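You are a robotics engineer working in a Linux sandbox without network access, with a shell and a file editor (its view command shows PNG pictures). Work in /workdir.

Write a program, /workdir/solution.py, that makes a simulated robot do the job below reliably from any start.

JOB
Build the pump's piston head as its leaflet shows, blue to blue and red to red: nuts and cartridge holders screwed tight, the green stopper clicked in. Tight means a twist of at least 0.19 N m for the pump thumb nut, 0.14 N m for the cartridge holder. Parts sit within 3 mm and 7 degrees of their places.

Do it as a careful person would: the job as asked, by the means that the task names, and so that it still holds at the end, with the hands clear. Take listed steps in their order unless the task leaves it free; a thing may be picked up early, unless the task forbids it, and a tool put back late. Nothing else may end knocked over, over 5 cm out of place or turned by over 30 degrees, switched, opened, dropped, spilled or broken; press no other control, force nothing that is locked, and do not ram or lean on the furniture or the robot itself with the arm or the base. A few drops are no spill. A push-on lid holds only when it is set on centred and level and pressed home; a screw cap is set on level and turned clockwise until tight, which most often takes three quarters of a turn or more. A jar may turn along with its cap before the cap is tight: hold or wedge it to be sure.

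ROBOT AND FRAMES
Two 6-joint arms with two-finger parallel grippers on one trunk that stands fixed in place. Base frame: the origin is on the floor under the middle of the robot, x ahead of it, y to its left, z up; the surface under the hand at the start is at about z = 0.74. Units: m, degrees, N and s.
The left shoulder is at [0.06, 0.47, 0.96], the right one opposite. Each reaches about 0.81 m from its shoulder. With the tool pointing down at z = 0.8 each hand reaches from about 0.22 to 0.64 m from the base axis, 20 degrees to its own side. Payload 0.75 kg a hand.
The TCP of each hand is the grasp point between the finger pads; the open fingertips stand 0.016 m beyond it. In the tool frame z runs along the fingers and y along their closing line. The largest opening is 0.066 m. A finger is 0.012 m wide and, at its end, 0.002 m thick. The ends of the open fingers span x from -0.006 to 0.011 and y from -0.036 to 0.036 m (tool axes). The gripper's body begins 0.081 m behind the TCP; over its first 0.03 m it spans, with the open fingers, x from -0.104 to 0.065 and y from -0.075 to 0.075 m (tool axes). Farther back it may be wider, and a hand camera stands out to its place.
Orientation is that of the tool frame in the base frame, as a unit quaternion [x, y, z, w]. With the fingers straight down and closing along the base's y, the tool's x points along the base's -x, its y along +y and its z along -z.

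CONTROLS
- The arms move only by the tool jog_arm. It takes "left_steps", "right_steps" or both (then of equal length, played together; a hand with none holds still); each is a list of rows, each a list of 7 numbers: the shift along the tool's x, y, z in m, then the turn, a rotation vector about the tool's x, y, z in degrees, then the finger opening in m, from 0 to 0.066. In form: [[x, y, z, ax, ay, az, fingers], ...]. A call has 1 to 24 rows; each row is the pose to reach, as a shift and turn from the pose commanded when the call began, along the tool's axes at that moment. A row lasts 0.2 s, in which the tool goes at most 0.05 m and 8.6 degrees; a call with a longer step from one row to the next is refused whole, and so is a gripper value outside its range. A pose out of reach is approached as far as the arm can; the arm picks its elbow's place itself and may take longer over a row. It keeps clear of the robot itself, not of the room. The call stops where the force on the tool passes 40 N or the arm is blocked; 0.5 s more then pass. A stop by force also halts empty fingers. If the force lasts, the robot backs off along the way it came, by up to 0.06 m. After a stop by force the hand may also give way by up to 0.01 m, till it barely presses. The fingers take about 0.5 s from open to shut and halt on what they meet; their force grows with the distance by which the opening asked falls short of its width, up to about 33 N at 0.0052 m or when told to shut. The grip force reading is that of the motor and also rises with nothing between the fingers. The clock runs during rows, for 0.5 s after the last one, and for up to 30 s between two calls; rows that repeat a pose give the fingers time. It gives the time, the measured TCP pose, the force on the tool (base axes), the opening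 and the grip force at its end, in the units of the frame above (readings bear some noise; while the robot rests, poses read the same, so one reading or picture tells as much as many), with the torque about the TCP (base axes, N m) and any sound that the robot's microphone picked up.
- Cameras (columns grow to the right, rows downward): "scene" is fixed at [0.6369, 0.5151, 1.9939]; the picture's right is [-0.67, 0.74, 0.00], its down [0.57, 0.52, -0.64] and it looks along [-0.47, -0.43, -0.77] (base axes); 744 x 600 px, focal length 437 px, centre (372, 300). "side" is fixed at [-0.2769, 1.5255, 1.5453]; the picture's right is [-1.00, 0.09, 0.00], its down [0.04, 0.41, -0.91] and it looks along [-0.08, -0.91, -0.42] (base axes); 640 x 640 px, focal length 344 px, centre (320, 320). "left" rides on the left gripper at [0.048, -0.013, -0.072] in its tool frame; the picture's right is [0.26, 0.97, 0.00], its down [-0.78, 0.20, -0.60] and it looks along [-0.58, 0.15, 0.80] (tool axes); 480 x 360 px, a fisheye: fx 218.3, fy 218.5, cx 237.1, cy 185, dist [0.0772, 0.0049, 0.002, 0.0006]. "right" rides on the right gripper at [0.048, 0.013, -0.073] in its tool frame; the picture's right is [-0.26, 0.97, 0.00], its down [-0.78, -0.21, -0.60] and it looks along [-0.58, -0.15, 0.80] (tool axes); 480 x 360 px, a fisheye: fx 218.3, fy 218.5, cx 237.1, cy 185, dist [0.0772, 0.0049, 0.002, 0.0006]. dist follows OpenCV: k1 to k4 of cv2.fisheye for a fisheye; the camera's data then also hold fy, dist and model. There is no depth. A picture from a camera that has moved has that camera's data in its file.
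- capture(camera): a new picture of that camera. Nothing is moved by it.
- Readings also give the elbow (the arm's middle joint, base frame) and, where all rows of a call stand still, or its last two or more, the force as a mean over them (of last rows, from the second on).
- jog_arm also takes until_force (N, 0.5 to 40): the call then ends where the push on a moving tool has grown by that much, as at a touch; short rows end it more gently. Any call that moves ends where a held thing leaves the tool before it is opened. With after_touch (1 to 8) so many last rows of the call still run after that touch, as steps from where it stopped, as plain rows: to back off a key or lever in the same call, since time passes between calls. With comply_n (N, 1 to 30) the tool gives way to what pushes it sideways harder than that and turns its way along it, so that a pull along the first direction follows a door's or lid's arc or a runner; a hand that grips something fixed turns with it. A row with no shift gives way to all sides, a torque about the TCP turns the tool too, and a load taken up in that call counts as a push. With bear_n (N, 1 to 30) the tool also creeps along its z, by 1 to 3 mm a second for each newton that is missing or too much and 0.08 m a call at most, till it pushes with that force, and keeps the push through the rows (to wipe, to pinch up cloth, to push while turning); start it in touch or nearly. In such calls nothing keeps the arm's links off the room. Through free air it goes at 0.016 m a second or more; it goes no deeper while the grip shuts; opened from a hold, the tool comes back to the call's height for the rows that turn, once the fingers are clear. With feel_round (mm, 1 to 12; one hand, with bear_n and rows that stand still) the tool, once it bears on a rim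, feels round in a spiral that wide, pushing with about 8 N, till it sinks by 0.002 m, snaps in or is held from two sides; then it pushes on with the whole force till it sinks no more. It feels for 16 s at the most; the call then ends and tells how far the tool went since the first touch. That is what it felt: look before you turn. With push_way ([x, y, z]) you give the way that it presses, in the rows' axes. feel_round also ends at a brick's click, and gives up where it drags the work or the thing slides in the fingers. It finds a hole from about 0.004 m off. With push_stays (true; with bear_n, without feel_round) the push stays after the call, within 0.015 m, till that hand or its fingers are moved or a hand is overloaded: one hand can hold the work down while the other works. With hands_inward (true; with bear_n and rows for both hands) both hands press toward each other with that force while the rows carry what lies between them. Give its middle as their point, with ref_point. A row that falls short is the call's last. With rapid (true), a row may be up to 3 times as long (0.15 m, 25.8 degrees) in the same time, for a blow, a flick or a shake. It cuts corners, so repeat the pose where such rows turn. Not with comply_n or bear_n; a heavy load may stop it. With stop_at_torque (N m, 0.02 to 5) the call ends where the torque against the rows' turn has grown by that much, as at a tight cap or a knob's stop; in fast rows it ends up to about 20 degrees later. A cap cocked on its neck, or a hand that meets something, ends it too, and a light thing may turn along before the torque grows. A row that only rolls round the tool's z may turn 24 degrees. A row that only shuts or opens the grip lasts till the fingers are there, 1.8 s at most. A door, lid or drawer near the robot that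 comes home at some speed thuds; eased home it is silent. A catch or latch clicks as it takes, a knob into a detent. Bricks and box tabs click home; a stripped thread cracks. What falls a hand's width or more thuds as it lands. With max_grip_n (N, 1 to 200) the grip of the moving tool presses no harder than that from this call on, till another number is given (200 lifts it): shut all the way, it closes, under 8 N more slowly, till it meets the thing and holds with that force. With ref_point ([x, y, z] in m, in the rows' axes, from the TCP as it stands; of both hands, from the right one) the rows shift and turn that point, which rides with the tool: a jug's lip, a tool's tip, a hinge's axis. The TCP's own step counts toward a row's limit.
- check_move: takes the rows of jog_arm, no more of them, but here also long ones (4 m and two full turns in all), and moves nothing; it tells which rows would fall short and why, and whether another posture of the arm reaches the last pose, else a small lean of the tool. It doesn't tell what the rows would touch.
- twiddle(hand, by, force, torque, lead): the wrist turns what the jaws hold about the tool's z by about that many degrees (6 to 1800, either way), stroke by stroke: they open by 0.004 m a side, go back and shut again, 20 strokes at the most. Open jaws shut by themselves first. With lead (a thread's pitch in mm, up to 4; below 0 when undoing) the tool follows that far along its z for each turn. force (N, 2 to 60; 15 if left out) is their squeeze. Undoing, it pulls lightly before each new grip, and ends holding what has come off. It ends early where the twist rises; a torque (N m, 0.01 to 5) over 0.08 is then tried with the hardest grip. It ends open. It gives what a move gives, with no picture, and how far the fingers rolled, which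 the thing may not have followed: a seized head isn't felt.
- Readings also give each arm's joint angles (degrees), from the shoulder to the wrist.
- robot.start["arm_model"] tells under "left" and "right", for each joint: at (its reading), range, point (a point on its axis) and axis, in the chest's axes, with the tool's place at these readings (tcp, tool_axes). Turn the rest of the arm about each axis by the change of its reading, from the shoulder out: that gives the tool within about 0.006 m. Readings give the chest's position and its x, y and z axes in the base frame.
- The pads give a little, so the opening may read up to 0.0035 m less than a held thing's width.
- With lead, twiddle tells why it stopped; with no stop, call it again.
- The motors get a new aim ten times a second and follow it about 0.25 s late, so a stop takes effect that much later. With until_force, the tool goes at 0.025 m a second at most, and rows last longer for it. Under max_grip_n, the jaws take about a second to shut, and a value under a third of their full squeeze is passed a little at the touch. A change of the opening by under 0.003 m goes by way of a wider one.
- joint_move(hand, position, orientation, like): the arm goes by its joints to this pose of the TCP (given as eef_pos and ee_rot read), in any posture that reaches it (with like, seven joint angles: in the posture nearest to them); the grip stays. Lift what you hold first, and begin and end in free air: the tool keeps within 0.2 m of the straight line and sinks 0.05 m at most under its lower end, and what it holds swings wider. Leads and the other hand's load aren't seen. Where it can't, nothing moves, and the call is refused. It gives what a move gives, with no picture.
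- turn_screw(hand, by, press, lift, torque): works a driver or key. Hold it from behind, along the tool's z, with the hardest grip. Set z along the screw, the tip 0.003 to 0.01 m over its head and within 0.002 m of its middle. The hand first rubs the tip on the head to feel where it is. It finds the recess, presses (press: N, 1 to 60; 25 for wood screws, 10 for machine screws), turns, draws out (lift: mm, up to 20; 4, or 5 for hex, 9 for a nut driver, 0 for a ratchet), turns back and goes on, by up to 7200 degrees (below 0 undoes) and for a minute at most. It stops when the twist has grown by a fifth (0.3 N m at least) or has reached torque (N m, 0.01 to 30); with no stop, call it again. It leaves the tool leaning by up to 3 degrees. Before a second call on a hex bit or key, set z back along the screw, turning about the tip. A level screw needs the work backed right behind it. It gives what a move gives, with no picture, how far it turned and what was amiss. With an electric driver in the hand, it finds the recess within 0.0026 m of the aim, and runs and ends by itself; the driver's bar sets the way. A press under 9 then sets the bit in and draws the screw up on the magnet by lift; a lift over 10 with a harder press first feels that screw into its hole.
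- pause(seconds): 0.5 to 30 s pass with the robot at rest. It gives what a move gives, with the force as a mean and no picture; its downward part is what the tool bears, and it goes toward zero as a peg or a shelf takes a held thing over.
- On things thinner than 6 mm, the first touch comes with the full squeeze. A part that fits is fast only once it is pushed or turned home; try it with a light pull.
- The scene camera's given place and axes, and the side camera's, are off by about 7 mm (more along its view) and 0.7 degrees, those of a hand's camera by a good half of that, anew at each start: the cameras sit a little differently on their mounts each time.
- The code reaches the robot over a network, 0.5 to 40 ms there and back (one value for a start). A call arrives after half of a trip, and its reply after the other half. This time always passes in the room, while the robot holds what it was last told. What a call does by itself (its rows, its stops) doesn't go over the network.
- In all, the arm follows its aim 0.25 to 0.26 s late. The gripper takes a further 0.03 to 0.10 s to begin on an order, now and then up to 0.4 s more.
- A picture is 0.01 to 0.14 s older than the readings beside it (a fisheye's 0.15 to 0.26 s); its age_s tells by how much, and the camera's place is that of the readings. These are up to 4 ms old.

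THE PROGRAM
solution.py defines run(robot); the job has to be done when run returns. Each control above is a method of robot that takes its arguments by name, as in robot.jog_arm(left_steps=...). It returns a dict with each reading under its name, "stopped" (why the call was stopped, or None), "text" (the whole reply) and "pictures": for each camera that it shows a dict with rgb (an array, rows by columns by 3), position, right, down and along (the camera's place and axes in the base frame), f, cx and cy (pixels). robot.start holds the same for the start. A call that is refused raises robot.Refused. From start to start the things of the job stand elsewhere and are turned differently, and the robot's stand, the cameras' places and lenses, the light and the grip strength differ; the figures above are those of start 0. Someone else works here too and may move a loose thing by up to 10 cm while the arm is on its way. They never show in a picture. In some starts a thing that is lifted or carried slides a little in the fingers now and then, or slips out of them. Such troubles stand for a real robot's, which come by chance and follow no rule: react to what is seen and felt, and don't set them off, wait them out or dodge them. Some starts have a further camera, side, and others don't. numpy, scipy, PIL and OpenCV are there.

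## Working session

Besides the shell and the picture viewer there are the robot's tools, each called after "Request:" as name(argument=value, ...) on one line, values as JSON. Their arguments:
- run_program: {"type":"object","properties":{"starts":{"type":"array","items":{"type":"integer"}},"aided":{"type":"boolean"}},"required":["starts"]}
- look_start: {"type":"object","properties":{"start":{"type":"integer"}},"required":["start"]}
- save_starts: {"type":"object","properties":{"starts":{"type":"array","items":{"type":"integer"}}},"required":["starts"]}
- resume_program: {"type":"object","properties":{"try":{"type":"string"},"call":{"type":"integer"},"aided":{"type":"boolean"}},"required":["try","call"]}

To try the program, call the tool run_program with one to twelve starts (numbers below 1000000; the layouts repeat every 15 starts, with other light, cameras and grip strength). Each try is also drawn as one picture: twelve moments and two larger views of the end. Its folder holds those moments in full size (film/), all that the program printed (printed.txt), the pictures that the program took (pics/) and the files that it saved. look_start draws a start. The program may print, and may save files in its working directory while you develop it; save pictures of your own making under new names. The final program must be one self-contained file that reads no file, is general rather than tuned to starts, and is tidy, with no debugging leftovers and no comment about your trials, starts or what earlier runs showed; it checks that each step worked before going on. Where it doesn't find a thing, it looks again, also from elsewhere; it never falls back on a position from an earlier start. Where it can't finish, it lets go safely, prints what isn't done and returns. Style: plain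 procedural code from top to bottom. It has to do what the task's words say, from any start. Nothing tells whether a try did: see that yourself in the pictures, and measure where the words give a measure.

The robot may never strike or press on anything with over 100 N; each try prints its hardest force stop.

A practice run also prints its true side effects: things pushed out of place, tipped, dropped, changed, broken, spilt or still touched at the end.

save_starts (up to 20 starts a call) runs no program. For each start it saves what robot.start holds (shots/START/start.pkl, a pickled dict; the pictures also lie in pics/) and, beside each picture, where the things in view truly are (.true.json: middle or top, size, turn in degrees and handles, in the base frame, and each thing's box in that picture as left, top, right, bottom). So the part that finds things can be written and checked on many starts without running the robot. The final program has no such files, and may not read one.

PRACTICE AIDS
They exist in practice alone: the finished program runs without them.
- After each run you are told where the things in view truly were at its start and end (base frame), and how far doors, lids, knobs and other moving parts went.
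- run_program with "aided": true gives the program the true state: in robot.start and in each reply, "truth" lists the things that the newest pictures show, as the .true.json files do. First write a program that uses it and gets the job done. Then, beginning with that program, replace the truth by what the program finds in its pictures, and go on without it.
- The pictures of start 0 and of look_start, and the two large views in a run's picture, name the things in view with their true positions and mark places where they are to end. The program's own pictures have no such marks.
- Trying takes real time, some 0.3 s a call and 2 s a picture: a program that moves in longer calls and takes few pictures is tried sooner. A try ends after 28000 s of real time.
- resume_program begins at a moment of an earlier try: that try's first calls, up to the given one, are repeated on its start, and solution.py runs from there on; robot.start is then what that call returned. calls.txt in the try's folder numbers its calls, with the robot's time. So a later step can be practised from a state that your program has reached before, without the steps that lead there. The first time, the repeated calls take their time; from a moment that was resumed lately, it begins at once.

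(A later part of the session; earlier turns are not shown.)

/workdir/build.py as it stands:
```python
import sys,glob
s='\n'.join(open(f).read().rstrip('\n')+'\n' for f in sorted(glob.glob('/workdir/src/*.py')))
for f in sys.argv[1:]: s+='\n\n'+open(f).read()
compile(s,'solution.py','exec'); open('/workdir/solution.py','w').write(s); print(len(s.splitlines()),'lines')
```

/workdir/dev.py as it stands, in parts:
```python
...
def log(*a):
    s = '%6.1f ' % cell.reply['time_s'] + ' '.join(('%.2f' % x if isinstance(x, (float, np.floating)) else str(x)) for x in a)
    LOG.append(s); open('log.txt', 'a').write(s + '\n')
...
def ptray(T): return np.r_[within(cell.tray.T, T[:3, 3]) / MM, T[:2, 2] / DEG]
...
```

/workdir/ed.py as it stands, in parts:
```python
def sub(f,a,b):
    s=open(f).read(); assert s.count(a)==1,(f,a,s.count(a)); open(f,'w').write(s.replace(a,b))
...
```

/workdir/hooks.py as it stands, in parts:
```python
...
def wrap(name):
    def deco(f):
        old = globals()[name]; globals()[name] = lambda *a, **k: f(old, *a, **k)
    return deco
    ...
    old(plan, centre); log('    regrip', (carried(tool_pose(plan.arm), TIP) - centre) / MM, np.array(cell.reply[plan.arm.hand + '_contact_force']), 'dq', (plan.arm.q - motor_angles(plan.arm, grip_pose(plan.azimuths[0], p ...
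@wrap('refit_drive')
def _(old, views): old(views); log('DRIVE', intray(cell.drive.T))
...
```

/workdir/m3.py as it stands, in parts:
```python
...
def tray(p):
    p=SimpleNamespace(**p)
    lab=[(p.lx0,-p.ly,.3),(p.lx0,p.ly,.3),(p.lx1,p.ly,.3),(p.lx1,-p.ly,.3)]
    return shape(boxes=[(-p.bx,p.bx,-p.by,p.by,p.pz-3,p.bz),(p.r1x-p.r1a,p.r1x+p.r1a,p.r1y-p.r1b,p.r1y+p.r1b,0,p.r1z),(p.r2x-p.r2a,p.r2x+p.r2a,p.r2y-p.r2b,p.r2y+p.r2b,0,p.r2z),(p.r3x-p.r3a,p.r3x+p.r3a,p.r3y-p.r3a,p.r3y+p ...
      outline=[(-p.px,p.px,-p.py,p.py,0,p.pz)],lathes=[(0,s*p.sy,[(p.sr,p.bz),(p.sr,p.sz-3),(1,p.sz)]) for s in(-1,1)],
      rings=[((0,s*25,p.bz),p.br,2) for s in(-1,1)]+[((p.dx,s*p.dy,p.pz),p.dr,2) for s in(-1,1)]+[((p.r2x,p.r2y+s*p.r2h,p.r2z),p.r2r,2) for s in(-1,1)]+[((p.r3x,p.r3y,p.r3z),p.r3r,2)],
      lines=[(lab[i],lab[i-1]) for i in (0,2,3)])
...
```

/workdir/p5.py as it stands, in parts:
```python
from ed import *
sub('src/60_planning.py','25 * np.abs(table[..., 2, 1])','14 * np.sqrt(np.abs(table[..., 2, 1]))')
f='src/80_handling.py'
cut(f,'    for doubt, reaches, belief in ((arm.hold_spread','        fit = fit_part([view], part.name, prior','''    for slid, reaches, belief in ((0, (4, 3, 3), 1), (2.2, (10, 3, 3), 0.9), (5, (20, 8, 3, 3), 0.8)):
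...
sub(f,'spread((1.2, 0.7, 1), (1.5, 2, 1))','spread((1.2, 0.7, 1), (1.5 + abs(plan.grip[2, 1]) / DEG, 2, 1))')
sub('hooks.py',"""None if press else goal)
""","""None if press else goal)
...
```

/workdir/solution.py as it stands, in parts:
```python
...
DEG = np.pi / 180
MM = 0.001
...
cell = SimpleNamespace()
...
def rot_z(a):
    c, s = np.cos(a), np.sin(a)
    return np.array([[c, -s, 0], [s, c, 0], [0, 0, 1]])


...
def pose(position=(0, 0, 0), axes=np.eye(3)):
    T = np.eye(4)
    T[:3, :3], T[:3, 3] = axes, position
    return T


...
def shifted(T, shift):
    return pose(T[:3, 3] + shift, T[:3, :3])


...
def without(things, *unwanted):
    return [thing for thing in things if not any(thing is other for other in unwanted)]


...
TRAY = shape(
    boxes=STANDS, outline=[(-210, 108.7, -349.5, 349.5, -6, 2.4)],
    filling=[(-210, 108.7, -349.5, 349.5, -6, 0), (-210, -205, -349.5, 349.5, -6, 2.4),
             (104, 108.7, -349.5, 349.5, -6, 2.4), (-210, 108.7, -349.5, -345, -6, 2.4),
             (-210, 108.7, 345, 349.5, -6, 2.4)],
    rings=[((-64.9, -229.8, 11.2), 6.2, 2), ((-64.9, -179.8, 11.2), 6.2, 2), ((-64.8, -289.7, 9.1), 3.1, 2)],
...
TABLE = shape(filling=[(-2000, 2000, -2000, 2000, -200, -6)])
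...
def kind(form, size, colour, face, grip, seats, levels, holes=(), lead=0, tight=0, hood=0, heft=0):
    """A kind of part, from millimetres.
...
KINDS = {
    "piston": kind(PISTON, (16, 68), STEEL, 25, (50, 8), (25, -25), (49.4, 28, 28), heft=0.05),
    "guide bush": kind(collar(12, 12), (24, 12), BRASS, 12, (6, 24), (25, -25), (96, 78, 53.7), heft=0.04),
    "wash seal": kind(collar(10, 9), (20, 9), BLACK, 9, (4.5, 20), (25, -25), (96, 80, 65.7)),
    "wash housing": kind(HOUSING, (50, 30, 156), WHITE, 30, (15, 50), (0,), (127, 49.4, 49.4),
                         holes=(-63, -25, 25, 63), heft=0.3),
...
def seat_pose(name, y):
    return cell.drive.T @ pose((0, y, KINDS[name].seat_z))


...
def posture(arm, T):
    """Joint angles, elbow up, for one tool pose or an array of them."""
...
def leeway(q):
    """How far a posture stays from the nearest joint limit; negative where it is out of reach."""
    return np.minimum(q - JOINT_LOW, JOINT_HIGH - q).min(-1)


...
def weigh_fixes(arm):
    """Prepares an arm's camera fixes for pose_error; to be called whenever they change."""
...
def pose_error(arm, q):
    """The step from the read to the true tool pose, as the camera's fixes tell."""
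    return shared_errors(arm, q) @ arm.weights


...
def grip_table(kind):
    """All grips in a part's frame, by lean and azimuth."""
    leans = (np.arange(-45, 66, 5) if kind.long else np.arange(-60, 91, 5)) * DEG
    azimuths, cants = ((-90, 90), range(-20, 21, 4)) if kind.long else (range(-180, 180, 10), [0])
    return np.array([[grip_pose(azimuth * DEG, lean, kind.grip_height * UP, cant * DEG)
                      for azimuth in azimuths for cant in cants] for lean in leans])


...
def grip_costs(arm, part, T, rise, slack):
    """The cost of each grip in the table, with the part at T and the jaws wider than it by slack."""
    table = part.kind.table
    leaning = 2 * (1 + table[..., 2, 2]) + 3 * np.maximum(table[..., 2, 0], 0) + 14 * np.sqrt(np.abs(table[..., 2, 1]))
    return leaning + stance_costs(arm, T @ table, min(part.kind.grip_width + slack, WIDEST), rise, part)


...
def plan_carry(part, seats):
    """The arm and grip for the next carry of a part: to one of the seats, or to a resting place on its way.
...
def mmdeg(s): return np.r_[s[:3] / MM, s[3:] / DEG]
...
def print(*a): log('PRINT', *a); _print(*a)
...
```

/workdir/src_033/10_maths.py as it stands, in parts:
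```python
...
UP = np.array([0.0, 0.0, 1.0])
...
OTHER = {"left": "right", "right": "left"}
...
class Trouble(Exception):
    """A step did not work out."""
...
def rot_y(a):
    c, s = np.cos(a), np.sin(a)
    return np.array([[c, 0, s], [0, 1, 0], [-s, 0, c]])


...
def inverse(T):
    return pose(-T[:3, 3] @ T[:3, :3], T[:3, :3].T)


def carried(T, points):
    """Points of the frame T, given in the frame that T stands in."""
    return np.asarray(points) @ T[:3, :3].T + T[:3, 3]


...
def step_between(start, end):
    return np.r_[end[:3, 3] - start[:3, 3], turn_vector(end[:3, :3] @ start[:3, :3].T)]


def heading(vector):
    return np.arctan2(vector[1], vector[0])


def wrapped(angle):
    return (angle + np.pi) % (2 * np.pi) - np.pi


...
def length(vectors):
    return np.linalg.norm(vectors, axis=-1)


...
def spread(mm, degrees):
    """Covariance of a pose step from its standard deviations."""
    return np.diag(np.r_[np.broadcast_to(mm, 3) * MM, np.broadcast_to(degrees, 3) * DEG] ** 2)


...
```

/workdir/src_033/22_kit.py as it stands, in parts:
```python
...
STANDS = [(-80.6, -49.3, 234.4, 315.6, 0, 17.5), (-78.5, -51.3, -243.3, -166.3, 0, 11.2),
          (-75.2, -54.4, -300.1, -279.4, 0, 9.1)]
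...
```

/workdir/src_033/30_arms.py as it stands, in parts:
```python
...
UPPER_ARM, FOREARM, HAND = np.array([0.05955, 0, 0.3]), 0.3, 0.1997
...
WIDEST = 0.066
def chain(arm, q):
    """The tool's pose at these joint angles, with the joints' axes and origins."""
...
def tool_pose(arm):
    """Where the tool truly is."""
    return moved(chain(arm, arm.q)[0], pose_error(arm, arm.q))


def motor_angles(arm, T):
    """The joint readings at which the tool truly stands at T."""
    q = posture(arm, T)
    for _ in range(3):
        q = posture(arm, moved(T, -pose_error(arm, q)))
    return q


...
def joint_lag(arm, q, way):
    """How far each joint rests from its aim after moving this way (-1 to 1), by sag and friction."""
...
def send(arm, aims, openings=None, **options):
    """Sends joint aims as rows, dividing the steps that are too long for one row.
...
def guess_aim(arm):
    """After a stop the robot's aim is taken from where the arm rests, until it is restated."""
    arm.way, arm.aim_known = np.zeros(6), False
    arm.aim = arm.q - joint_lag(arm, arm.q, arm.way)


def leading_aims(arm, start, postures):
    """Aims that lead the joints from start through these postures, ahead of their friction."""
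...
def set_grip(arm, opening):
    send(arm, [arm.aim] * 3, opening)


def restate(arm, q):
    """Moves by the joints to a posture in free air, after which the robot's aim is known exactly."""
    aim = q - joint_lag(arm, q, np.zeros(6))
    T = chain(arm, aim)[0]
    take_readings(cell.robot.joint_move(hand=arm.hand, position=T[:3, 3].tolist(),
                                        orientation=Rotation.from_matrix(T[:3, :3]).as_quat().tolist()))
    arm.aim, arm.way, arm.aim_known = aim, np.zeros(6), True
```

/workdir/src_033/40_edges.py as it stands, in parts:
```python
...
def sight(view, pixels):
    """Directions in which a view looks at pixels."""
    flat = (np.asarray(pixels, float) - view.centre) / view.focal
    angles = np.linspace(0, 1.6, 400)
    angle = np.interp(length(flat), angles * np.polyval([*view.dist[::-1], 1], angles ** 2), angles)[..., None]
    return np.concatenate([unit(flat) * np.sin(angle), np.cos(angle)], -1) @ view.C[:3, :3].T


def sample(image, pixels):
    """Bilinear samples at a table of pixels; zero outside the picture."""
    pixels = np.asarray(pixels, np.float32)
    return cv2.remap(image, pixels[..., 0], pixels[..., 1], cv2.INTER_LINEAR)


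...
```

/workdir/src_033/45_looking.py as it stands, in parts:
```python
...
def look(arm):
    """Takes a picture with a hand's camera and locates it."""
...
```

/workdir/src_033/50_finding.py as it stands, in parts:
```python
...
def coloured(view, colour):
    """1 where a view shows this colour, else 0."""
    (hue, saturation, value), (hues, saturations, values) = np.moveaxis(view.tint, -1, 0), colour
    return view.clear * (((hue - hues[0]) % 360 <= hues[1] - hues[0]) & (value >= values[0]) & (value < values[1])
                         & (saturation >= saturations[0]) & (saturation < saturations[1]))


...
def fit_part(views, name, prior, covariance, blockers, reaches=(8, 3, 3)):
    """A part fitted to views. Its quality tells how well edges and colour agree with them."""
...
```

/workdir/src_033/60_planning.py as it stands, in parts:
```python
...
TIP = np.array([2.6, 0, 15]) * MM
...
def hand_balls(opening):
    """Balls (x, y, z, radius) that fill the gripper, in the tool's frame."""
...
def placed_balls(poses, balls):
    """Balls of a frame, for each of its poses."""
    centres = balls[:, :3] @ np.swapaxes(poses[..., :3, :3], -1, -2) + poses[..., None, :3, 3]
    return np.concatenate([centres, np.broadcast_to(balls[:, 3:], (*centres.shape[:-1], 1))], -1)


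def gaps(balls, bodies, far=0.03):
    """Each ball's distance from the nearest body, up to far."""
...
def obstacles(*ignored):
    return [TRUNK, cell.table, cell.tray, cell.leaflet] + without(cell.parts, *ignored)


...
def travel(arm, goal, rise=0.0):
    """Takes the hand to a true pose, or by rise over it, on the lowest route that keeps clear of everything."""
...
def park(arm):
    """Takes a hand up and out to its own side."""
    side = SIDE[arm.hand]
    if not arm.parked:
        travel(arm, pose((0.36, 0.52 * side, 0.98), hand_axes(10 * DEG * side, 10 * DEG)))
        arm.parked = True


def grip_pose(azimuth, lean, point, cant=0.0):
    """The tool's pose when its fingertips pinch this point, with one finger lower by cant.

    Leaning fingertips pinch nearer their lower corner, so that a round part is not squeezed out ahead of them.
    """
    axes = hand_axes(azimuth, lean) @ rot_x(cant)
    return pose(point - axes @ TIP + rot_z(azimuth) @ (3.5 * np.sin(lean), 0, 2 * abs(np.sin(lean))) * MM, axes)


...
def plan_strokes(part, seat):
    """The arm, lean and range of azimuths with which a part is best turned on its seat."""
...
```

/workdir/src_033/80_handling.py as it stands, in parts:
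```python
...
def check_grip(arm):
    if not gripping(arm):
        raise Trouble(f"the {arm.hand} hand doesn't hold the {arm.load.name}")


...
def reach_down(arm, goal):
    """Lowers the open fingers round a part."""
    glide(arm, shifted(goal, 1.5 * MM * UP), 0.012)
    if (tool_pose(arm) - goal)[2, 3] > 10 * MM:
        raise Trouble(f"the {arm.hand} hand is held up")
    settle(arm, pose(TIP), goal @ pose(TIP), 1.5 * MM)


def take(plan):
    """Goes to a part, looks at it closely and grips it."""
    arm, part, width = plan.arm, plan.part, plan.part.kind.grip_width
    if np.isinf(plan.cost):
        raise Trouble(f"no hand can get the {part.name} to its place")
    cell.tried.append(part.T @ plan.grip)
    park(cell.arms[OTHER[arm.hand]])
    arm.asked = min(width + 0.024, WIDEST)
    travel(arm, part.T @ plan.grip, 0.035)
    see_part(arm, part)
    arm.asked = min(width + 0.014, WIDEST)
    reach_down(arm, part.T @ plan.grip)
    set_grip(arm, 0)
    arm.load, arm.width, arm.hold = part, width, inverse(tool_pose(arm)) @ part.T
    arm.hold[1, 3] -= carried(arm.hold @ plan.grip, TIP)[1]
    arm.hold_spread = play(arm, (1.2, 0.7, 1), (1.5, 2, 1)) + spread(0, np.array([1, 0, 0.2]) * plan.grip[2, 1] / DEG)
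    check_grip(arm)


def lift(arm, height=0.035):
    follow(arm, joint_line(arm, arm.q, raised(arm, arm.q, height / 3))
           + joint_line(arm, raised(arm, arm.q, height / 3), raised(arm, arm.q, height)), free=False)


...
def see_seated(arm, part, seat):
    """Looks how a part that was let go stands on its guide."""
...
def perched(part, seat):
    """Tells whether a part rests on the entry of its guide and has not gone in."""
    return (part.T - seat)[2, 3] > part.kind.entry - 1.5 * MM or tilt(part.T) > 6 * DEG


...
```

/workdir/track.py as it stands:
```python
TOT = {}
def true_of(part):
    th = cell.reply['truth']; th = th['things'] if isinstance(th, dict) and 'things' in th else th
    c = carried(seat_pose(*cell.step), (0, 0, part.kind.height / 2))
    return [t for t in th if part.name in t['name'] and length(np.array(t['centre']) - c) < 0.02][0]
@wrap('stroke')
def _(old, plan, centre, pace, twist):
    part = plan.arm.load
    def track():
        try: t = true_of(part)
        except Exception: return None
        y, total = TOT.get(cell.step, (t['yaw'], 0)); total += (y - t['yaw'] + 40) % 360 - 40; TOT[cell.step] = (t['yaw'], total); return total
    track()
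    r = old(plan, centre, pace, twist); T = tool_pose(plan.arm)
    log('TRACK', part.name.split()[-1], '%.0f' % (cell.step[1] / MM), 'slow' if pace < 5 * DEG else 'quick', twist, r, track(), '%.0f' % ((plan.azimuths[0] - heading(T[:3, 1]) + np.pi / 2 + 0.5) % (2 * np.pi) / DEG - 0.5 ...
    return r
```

```bash
cd /workdir && cat > z1.py <<'E'
import pickle, glob, sys, numpy as np
from solution import *
def load(run, n):
    vars(cell).update(pickle.load(open(f'/workdir/runs/{run}/state_{n}.pkl', 'rb')))
    for k in KINDS.values(): k.table = grip_table(k)
    for p in without(cell.parts, cell.drive): p.kind = KINDS[p.name]; p.shape = p.kind.shape
    for a in cell.arms.values(): weigh_fixes(a)
    cell.tray.shape = TRAY; cell.table.shape = TABLE; cell.tried = []
if __name__ == '__main__':
    load('034_start201', 226)
    p = [p for p in cell.parts if p.name == 'wash housing'][0]; T0 = p.T
    p.T = shifted(T0, np.array([42, 33, 0]) * MM)
    arm = cell.arms['left']; np.set_printoptions(precision=0, linewidth=220)
    c = grip_costs(arm, p, p.T, 0.035, 0.014); print(c[12:]); q = posture(arm, p.T @ p.kind.table); print(leeway(q)[12:] / DEG); print(cell.leaflet.T, mmdeg(pose_error(arm, np.array([-21, 63, 54, -55, 41, 99]) * DEG)))
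    for x in (35, 45, 55, 65, 75, 85, 100, 135):
        out = []
        for y in (140, 180, 225, 260, 300):
            p.T = shifted(T0, np.array([x - 35, y - 225, 0]) * MM); out.append(plan_carry(p, [seat_pose('wash housing', 0), seat_pose('wash housing', 0) @ pose(axes=rot_z(np.pi))]).cost)
        print(x, np.array(out))
E
python3 z1.py
```

```text
Traceback (most recent call last):
  File "/workdir/z1.py", line 14, in <module>
    c = grip_costs(arm, p, p.T, 0.035, 0.014); print(c[12:]); q = posture(arm, p.T @ p.kind.table); print(leeway(q)[12:] / DEG); print(cell.leaflet.T, mmdeg(pose_error(arm, np.array([-21, 63, 54, -55, 41, 99]) * DEG)))
                                               ~~~~~^^^^^^^^
  File "/workdir/solution.py", line 1936, in print
    def print(*a): log('PRINT', *a); _print(*a)
                   ~~~^^^^^^^^^^^^^
  File "/workdir/solution.py", line 1811, in log
    s = '%6.1f ' % cell.reply['time_s'] + ' '.join(('%.2f' % x if isinstance(x, (float, np.floating)) else str(x)) for x in a)
                   ^^^^^^^^^^
AttributeError: 'types.SimpleNamespace' object has no attribute 'reply'
```

```bash
cd /workdir && python3 build.py && sed -i 's/mmdeg(pose_error(arm, np.array(\[-21, 63, 54, -55, 41, 99\]) \* DEG)))/1000 * pose_error(arm, np.array([-21, 63, 54, -55, 41, 99]) * DEG))/; s/precision=0, linewidth=220/precision=0, linewidth=220, suppress=True/; s/print(cell.leaflet.T,/print(1000 * cell.leaflet.T[:3, 3],/' z1.py && python3 z1.py
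```

```text
1804 lines
[[inf inf inf inf inf inf inf inf inf inf inf inf inf inf inf inf inf inf inf inf inf inf]
 [inf inf inf inf inf inf inf inf inf inf inf inf inf inf inf inf inf inf inf inf inf inf]
 [inf inf inf inf inf inf inf inf inf inf inf inf inf inf inf inf inf inf inf inf inf inf]
 [inf inf inf inf inf inf inf inf inf inf inf inf inf inf inf inf inf inf inf inf inf inf]
 [inf inf inf inf inf inf inf inf inf inf inf inf inf inf inf inf inf inf inf inf inf inf]
 [inf inf inf inf inf inf inf inf inf inf inf inf inf inf inf inf inf inf inf inf inf inf]
 [inf inf inf inf inf inf inf inf inf inf inf inf inf inf inf inf inf inf inf inf inf inf]
 [inf inf inf inf inf inf inf inf inf inf inf inf inf inf inf inf inf inf inf inf inf inf]
 [inf inf inf inf inf inf inf inf inf inf inf inf inf inf inf inf inf inf inf inf inf inf]
 [inf inf inf inf inf inf inf inf inf inf inf inf inf inf inf inf inf inf inf inf inf inf]
 [inf inf inf inf inf inf inf inf inf inf inf inf inf inf inf inf inf inf inf inf inf inf]]
[[-24. -24. -24. -24. -24. -24. -24. -24. -24. -24. -24. -24. -24. -24. -24. -24. -24. -24. -24. -24. -24. -24.]
 [-12. -24. -24. -24. -24. -24. -24. -24. -24. -24. -24. -24. -24. -24. -24. -24. -24. -24. -24. -24. -24. -24.]
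 [ -4. -24. -24. -24. -24. -24. -24. -24. -24. -24. -24. -24. -24. -24. -24. -24. -24. -24. -24. -24. -24. -24.]
 [ -1. -14. -24. -24. -24. -24. -24. -24. -24. -24. -24. -24. -24. -24. -24. -24. -24. -24. -24. -24. -24. -24.]
 [  0.  -7. -24. -24. -24. -24. -24. -24. -24. -24. -24. -24. -24. -24. -24. -24. -24. -24. -24. -24. -24. -24.]
 [  1.  -4. -24. -24. -24. -24. -24. -24. -24. -24. -24. -24. -24. -24. -24. -24. -24. -24. -24. -24. -24. -24.]
 [  0.  -4. -24. -24. -24. -24. -24. -24. -24. -24. -24. -24. -24. -24. -24. -24. -24. -24. -24. -24. -24. -24.]
 [ -0.  -4. -15. -24. -24. -24. -24. -24. -24. -24. -24. -24. -24. -24. -24. -24. -24. -24. -24. -24. -24. -24.]
 [ -1.  -5. -13. -24. -24. -24. -24. -24. -24. -24. -24. -24. -24. -24. -24. -24. -24. -24. -24. -24. -24. -24.]
 [ -3.  -7. -14. -24. -24. -24. -24. -24. -24. -24. -24. -24. -24. -24. -24. -24. -24. -24. -24. -24. -24. -24.]
 [ -5.  -9. -17. -24. -24. -24. -24. -24. -24. -24. -24. -24. -24. -24. -24. -24. -24. -24. -24. -24. -24. -24.]]
[736. -48. 745.] [ 10.  13.   9. -84.  67. 153.]
35 [inf 38. 35. 33. 31.]
45 [inf inf 36. 34. 32.]
55 [inf inf 38. 36. 34.]
65 [inf inf inf 38. 35.]
75 [inf inf inf inf 38.]
85 [inf inf inf inf inf]
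100 [inf inf inf inf inf]
135 [inf inf inf inf inf]
```

```bash
cd /workdir && cat > src/85_screwing.py <<'E'

# ---------------------------------------------------------------- screwing

def swing(plan, centre, end, pace):
    """Aims that swing the hand to this azimuth, with its fingertips at centre and the wrist going slowly."""
    arm = plan.arm
    start = wrapped(heading(tool_pose(arm)[:3, 1]) - np.pi / 2)
    count = 1 + int(abs(end - start) * max(1 / pace, HAND * np.sin(plan.lean) / 0.018))
    shares = np.r_[1:count, count - 0.45, count - 0.15, count] / count
    return leading_aims(arm, arm.q, [motor_angles(arm, grip_pose(start + share * (end - start), plan.lean, centre))
                                     for share in shares])


def stroke(plan, centre, azimuths, pace, **stop):
    """Grips the part anew at the first azimuth and turns it to the last. Tells whether its twist stopped the hand."""
    arm = plan.arm
    arm.way = np.zeros(6)
    rest = arm.q - joint_lag(arm, arm.q, arm.way)
    back = [rest] * 2 + swing(plan, centre + MM * UP, azimuths[0], 20 * DEG)
    send(arm, back + back[-1:] * 2, [arm.width + 0.012] * (len(back) + 1) + [arm.width - 0.01], rapid=True)
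    check_grip(arm)
    forth = swing(plan, centre, azimuths[-1], pace)[:23]
    try:
        send(arm, forth + forth[-1:], rapid=True, **stop)
    except Trouble:
        if "torque" not in str(cell.reply["stopped"]):
            raise
        return True
    return False


def stroke_miss(plan, centre, azimuth):
    """How far the fingertips have ended from their place."""
    return carried(tool_pose(plan.arm), TIP) - carried(grip_pose(azimuth, plan.lean, centre), TIP)


def run_down(plan, kind, home, gap):
    """Runs a part down its thread by gap, with long quick strokes. Tells whether it came up against its twist."""
    advance = kind.lead * (plan.azimuths[0] - plan.azimuths[-1]) / (2 * np.pi)
    bias = 0.0
    for count in range(int((gap + 1.5 * MM) / advance)):
        centre = home + max(gap - count * advance, 0) * UP
        if stroke(plan, centre - bias * UP, plan.azimuths, 16 * DEG, stop_at_torque=kind.tight):
            return True
        miss = stroke_miss(plan, centre, plan.azimuths[-1])
        if length(miss[:2]) > 5 * MM:
            break
        bias = np.clip(bias + 0.4 * miss[2], -4 * MM, 4 * MM)
    return False


def tighten(plan, home):
    """Turns a snug part on with short slow strokes, as far as the fingers hold on it.

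    The joints' friction makes a stop on torque come early, so these strokes have none.
    """
    middle = plan.azimuths.mean()
    centre, azimuths = home + 2 * MM * rot_z(middle)[:, 0], middle + np.array([18, -18]) * DEG
    bias = 0.0
    for _ in range(6):
        stroke(plan, centre - bias * UP, azimuths, 2.5 * DEG)
        bias = np.clip(bias + 0.4 * stroke_miss(plan, centre, azimuths[-1])[2], -4 * MM, 4 * MM)


def screw_down(part, seat):
    """Runs a part down its thread until it is both felt and seen to be snug, then tightens it."""
    plan = plan_strokes(part, seat)
    arm, kind = plan.arm, part.kind
    home = carried(seat, kind.grip_height * UP)
    first, middle, last = (grip_pose(azimuth, plan.lean, home) for azimuth in np.linspace(*plan.azimuths[[0, -1]], 3))
    make_ready(arm)
    arm.asked, arm.width = kind.grip_width + 0.016, kind.grip_width
    for end in (last, first):
        travel(arm, end, 0.025)
        look(arm)
    stops = 0
    for _ in range(25):
        arm.asked = kind.grip_width + 0.016
        travel(arm, middle, 0.04)
        see_seated(arm, part, seat)
        gap = max((part.T - seat)[2, 3], 0)
        snug = stops > 0 and gap < (1.2 + 0.6 * stops) * MM
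        if not snug and (stops == 3 or perched(part, seat)):
            break
        reach_down(arm, shifted(middle, gap * UP))
        arm.load, arm.hold = part, inverse(tool_pose(arm)) @ part.T
        if snug:
            tighten(plan, home)
        else:
            stops += run_down(plan, kind, home, gap)
        arm.load = None
        set_grip(arm, kind.grip_width + 0.012)
        if not arm.aim_known:
            guess_aim(arm)
        lift(arm, 0.03)
        if snug:
            return
    raise Trouble(f"the {part.name} does not get tight")
E
python3 - <<'E'
from ed import *
sub('src/60_planning.py', '''def grip_pose(azimuth''', '''def make_ready(arm):
    """Parks the other hand and restates this one's aim, which drifts from its reckoning over many calls."""
    park(cell.arms[OTHER[arm.hand]])
    with contextlib.suppress(cell.robot.Refused):
        restate(arm, arm.q)


def grip_pose(azimuth''')
sub('src/80_handling.py', "    park(cell.arms[OTHER[arm.hand]])\n", "    make_ready(arm)\n")
s=open('hooks.py').read()
a=s.index("@wrap('stroke')"); b=s.index("@wrap('refit_drive')")
s=s[:a]+'''@wrap('stroke')
def _(old, plan, centre, az, pace, **k):
    r = old(plan, centre, az, pace, **k); arm = plan.arm; T = tool_pose(arm); F = np.array(cell.reply[arm.hand + '_contact_force'])
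    log('   stroke', 'slow' if pace < 5 * DEG else 'quick', r, 'off', stroke_miss(plan, centre, az[-1]) @ rot_z(az[-1]) / MM, 'z %.1f' % (ptray(T @ pose(TIP))[2] - (arm.load.kind.seat_z + arm.load.kind.grip_height) / MM), 'turned %.0f' % (wrapped(az[0] - heading(T[:3, 1]) + np.pi / 2) / DEG), 'F', F, 'w %.1f' % (arm.opening / MM)); return r
@wrap('restate')
def _(old, arm, q):
    T = chain(arm, arm.q)[0]
    try: old(arm, q)
    except Exception as e: log('  RESTATE refused', (q / DEG).round(), e); raise
    log('   restate', mmdeg(step_between(T, chain(arm, arm.q)[0])))
'''+s[b:]
open('hooks.py','w').write(s)
s=open('track.py').read()
s=s.replace("def _(old, plan, centre, pace, twist):","def _(old, plan, centre, az, pace, **k):\n    twist = k.get('stop_at_torque', 1.5)").replace("old(plan, centre, pace, twist)","old(plan, centre, az, pace, **k)").replace("plan.azimuths[0]","az[0]")
open('track.py','w').write(s)
E
head -30 src/10_maths.py; grep -n "def sight" -B3 -A12 src/40_edges.py; grep -n "sight(" src/*.py | head; awk 'length>120 {print FILENAME": "FNR": "$0}' src/*.py
```

```text
"""Builds the pump's piston head in the leaflet's order.

The hand cameras locate themselves on the kit tray's edges, which also teaches each arm where it
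truly is. Every part is found, gripped with the lean that its place needs, looked at in the fingers,
set in and checked before the next one is fetched. Units are metres and radians, except where a
name or a comment says millimetres or degrees.
"""
import itertools
from types import SimpleNamespace

import cv2
import numpy as np
from scipy.linalg import block_diag
from scipy.spatial.transform import Rotation

DEG = np.pi / 180
MM = 0.001
UP = np.array([0.0, 0.0, 1.0])
HANDS = ("left", "right")
OTHER = {"left": "right", "right": "left"}
SIDE = {"left": 1, "right": -1}

# What is known of the robot and of the things on the table; run() fills it in.
cell = SimpleNamespace()


class Trouble(Exception):
    """A step did not work out."""


10-    return view.centre + view.focal * local[..., :2] * (bent / radius)[..., None]
11-
12-
13:def sight(view, pixels):
14-    """Directions in which a view looks at pixels."""
15-    flat = (np.asarray(pixels, float) - view.centre) / view.focal
16-    angles = np.linspace(0, 1.6, 400)
17-    angle = np.interp(length(flat), angles * np.polyval([*view.dist[::-1], 1], angles ** 2), angles)[..., None]
18-    return np.concatenate([unit(flat) * np.sin(angle), np.cos(angle)], -1) @ view.C[:3, :3].T
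19-
20-
21-def sample(image, pixels):
22-    """Bilinear samples at a table of pixels; zero outside the picture."""
23-    pixels = np.asarray(pixels, np.float32)
24-    return cv2.remap(image, pixels[..., 0], pixels[..., 1], cv2.INTER_LINEAR)
25-
src/40_edges.py:13:def sight(view, pixels):
src/22_kit.py: 19:               filling=[(-52, 52, -92, 92, 0, 13)], lathes=[(0, y, [(2.85, 49.4), (2.85, 124), (1, 127)]) for y in (-63, 63)],
src/22_kit.py: 103:                                < ((x1 - x0) / 2 + 5, (y1 - y0) / 2 + 15)).all(-1) for x0, x1, y0, y1, _, top in STANDS], 0)
src/30_arms.py: 68:     return np.c_[jacobian(arm, q) * (0.5, 0.25, 0.25, 2.7, 2.2, 3) * DEG, np.sqrt(spread((12, 12, 1.5), 0.15)), tray_turn,
src/45_looking.py: 78:     filled = cv2.morphologyEx(view.tint[..., 2], cv2.MORPH_CLOSE, cv2.getStructuringElement(cv2.MORPH_ELLIPSE, (13, 13)))
src/50_finding.py: 52:         hits, seen = hits + sample(coloured(view, colour), pixels)[0] @ free, seen + sample(view.clear, pixels)[0] @ free
src/50_finding.py: 101:         poses += [(level @ pose((kind.height / 2 + 3 * MM) * UP, outward @ rot_y(lean * DEG)) @ pose(-kind.height / 2 * UP),
src/50_finding.py: 123:         fits.append(fit_part(views, name, shifted(seat, kind.entry * UP), spread(1.5, (8, 8, 1)), blockers, (16, 8, 3, 3)))
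src/70_survey.py: 14:         if leeway(motor_angles(arm, T)) > 4 * DEG and gaps(placed_balls(T, hand_balls(WIDEST)), obstacles()).min() > 0.025:
src/70_survey.py: 72:     seen = fit_body(nearest_views(views, cell.drive.T[:3, 3]), DRIVE, cell.drive.T, spread((6, 6, 0.1), (0.05, 0.05, 4)),
```

```bash
cd /workdir && sed -n 76,80p src/45_looking.py; echo; sed -n 44,54p src/50_finding.py; echo; sed -n 96,126p src/50_finding.py; echo; sed -n 4,18p src/70_survey.py; sed -n 68,78p src/70_survey.py
```

```text
    white = np.median(ratios, axis=0) if len(ratios) else view.image.mean((0, 1))
    view.tint = cv2.cvtColor((view.image / white).astype(np.float32), cv2.COLOR_RGB2HSV)
    filled = cv2.morphologyEx(view.tint[..., 2], cv2.MORPH_CLOSE, cv2.getStructuringElement(cv2.MORPH_ELLIPSE, (13, 13)))
    view.dots = cv2.dilate(1 - view.tint[..., 2] / (filled + 0.01), np.ones((3, 3)))




def colour_share(views, points, colour, blockers=()):
    """The share of these points' images that have the colour; a half if none is in sight."""
    hits, seen = 0.05, 0.1
    for view in views:
        pixels = project(view, points)[None]
        free = ~hidden(view.C[:3, 3], points, blockers)
        hits, seen = hits + sample(coloured(view, colour), pixels)[0] @ free, seen + sample(view.clear, pixels)[0] @ free
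    return hits / seen


        return [(level @ pose(axes=rot_z(turn)), spread((3, 3, 1), (0.7, 0.7, 3))) for turn in (0, np.pi)]
    poses = [(level, spread((2.5, 2.5, 0.3), 0.2))]
    beyond = np.r_[place - TRAY_HIGH, TRAY_LOW - place]
    if abs(beyond.max()) < kind.radius + 5 * MM and kind.height < 2 * kind.radius:
        outward = rot_z(beyond.argmax() * np.pi / 2)
        poses += [(level @ pose((kind.height / 2 + 3 * MM) * UP, outward @ rot_y(lean * DEG)) @ pose(-kind.height / 2 * UP),
                   spread(2.5, 8)) for lean in (-12, 18, 38)]
    return poses


def fit_part(views, name, prior, covariance, blockers, reaches=(8, 3, 3)):
    """A part fitted to views. Its quality tells how well edges and colour agree with them."""
    kind = KINDS[name]
    part = fit_body(views, kind.shape, prior, covariance, blockers, reaches)
    part.name, part.kind, part.fitted = name, kind, False
    part.colouring = colour_share(views, carried(part.T, inner_points(kind)), kind.colour, blockers)
    part.quality = part.match * (0.6 + 0.4 * part.colouring)
    return part


def fit_seated(views, name, seat, highest, blockers):
    """A part on its guide: straight, anywhere from its seat up to this height over it, or cocked at the entry."""
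    kind = KINDS[name]
    doubt = spread((0.3, 0.3, 1.5), 0.4 if kind.long else 1)
    fits = [fit_part(views, name, shifted(seat, height * UP), doubt, blockers, (4, 3, 3))
            for height in np.arange(0, max(highest, 0) + 4 * MM, 3 * MM)]
    if not kind.long:
        fits.append(fit_part(views, name, shifted(seat, kind.entry * UP), spread(1.5, (8, 8, 1)), blockers, (16, 8, 3, 3)))
        fits[-1].quality -= 0.06
    return max(fits, key=lambda fit: fit.quality)


# The spots on its own side of the tray at which each hand looks.
SPOTS = np.array([(-0.1, 0.2), (-0.1, 0.05), (-0.22, 0.05), (-0.22, 0.22), (-0.22, 0.38), (-0.08, 0.38),
                  (0.05, 0.38), (0.05, 0.22), (0.05, 0.06)])


def viewpoint(arm, spot, height):
    """A free tool pose, as steep as can be and at least this high over a spot, that points at it, or None."""
    for rise, lean in itertools.product((0, 0.03, 0.06), np.arange(-5, 61, 5) * DEG):
        axes = hand_axes(heading(spot - arm.shoulder), lean)
        T = pose(spot - axes[:, 2] * (height + rise) / np.cos(lean), axes)
        if leeway(motor_angles(arm, T)) > 4 * DEG and gaps(placed_balls(T, hand_balls(WIDEST)), obstacles()).min() > 0.025:
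            return T
    return None




def refit_drive(views):
    """The drive block stands loose on the tray. If it has slid, all that is fitted has gone with it."""
    seen = fit_body(nearest_views(views, cell.drive.T[:3, 3]), DRIVE, cell.drive.T, spread((6, 6, 0.1), (0.05, 0.05, 4)),
                    without(cell.parts, cell.drive), (24, 8, 3, 3))
    slide = seen.T @ inverse(cell.drive.T)
    if seen.match > 0.5 and length(step_between(cell.drive.T, seen.T) / np.repeat((1.5 * MM, DEG), 3)) > 1:
        for part in cell.parts:
            if part.fitted:
                part.T = slide @ part.T
```

```bash
cd /workdir && python3 - <<'E'
from ed import *
sub('src/10_maths.py', "import itertools\n", "import contextlib\nimport itertools\n")
s=open('src/40_edges.py').read(); a=s.index("def sight("); b=s.index("def sample("); open('src/40_edges.py','w').write(s[:a]+s[b:])
sub('src/22_kit.py', "filling=[(-52, 52, -92, 92, 0, 13)], lathes=", "filling=[(-52, 52, -92, 92, 0, 13)],\n              lathes=")
sub('src/22_kit.py', ".all(-1) for x0, x1, y0, y1, _, top in STANDS], 0)", ".all(-1)\n                   for x0, x1, y0, y1, _, top in STANDS], 0)")
sub('src/30_arms.py', """0.15)), tray_turn,
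                 np.kron(np.eye(2), rot_z""", """0.15)),
                 tray_turn, np.kron(np.eye(2), rot_z""")
sub('src/45_looking.py', "    filled = cv2.morphologyEx(view.tint[..., 2], cv2.MORPH_CLOSE, cv2.getStructuringElement(cv2.MORPH_ELLIPSE, (13, 13)))",
 "    disc = cv2.getStructuringElement(cv2.MORPH_ELLIPSE, (13, 13))\n    filled = cv2.morphologyEx(view.tint[..., 2], cv2.MORPH_CLOSE, disc)")
sub('src/50_finding.py', "        hits, seen = hits + sample(coloured(view, colour), pixels)[0] @ free, seen + sample(view.clear, pixels)[0] @ free",
 "        hits += sample(coloured(view, colour), pixels)[0] @ free\n        seen += sample(view.clear, pixels)[0] @ free")
sub('src/50_finding.py', """outward @ rot_y(lean * DEG)) @ pose(-kind.height / 2 * UP),
                   spread(2.5, 8))""", """outward @ rot_y(lean * DEG))
                   @ pose(-kind.height / 2 * UP), spread(2.5, 8))""")
sub('src/50_finding.py', "        fits.append(fit_part(views, name, shifted(seat, kind.entry * UP), spread(1.5, (8, 8, 1)), blockers, (16, 8, 3, 3)))",
 "        entry = shifted(seat, kind.entry * UP)\n        fits.append(fit_part(views, name, entry, spread(1.5, (8, 8, 1)), blockers, (16, 8, 3, 3)))")
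sub('src/70_survey.py', "        if leeway(motor_angles(arm, T)) > 4 * DEG and gaps(placed_balls(T, hand_balls(WIDEST)), obstacles()).min() > 0.025:",
 "        if (leeway(motor_angles(arm, T)) > 4 * DEG\n                and gaps(placed_balls(T, hand_balls(WIDEST)), obstacles()).min() > 0.025):")
sub('src/70_survey.py', """cell.drive.T, spread((6, 6, 0.1), (0.05, 0.05, 4)),
                    without(""", """cell.drive.T,
                    spread((6, 6, 0.1), (0.05, 0.05, 4)), without(""")
E
python3 build.py && python3 chk.py && python3 build.py dev.py hooks.py track.py
```

```text
1825 lines
attrs never read set()
long lines []
[]
1993 lines
```

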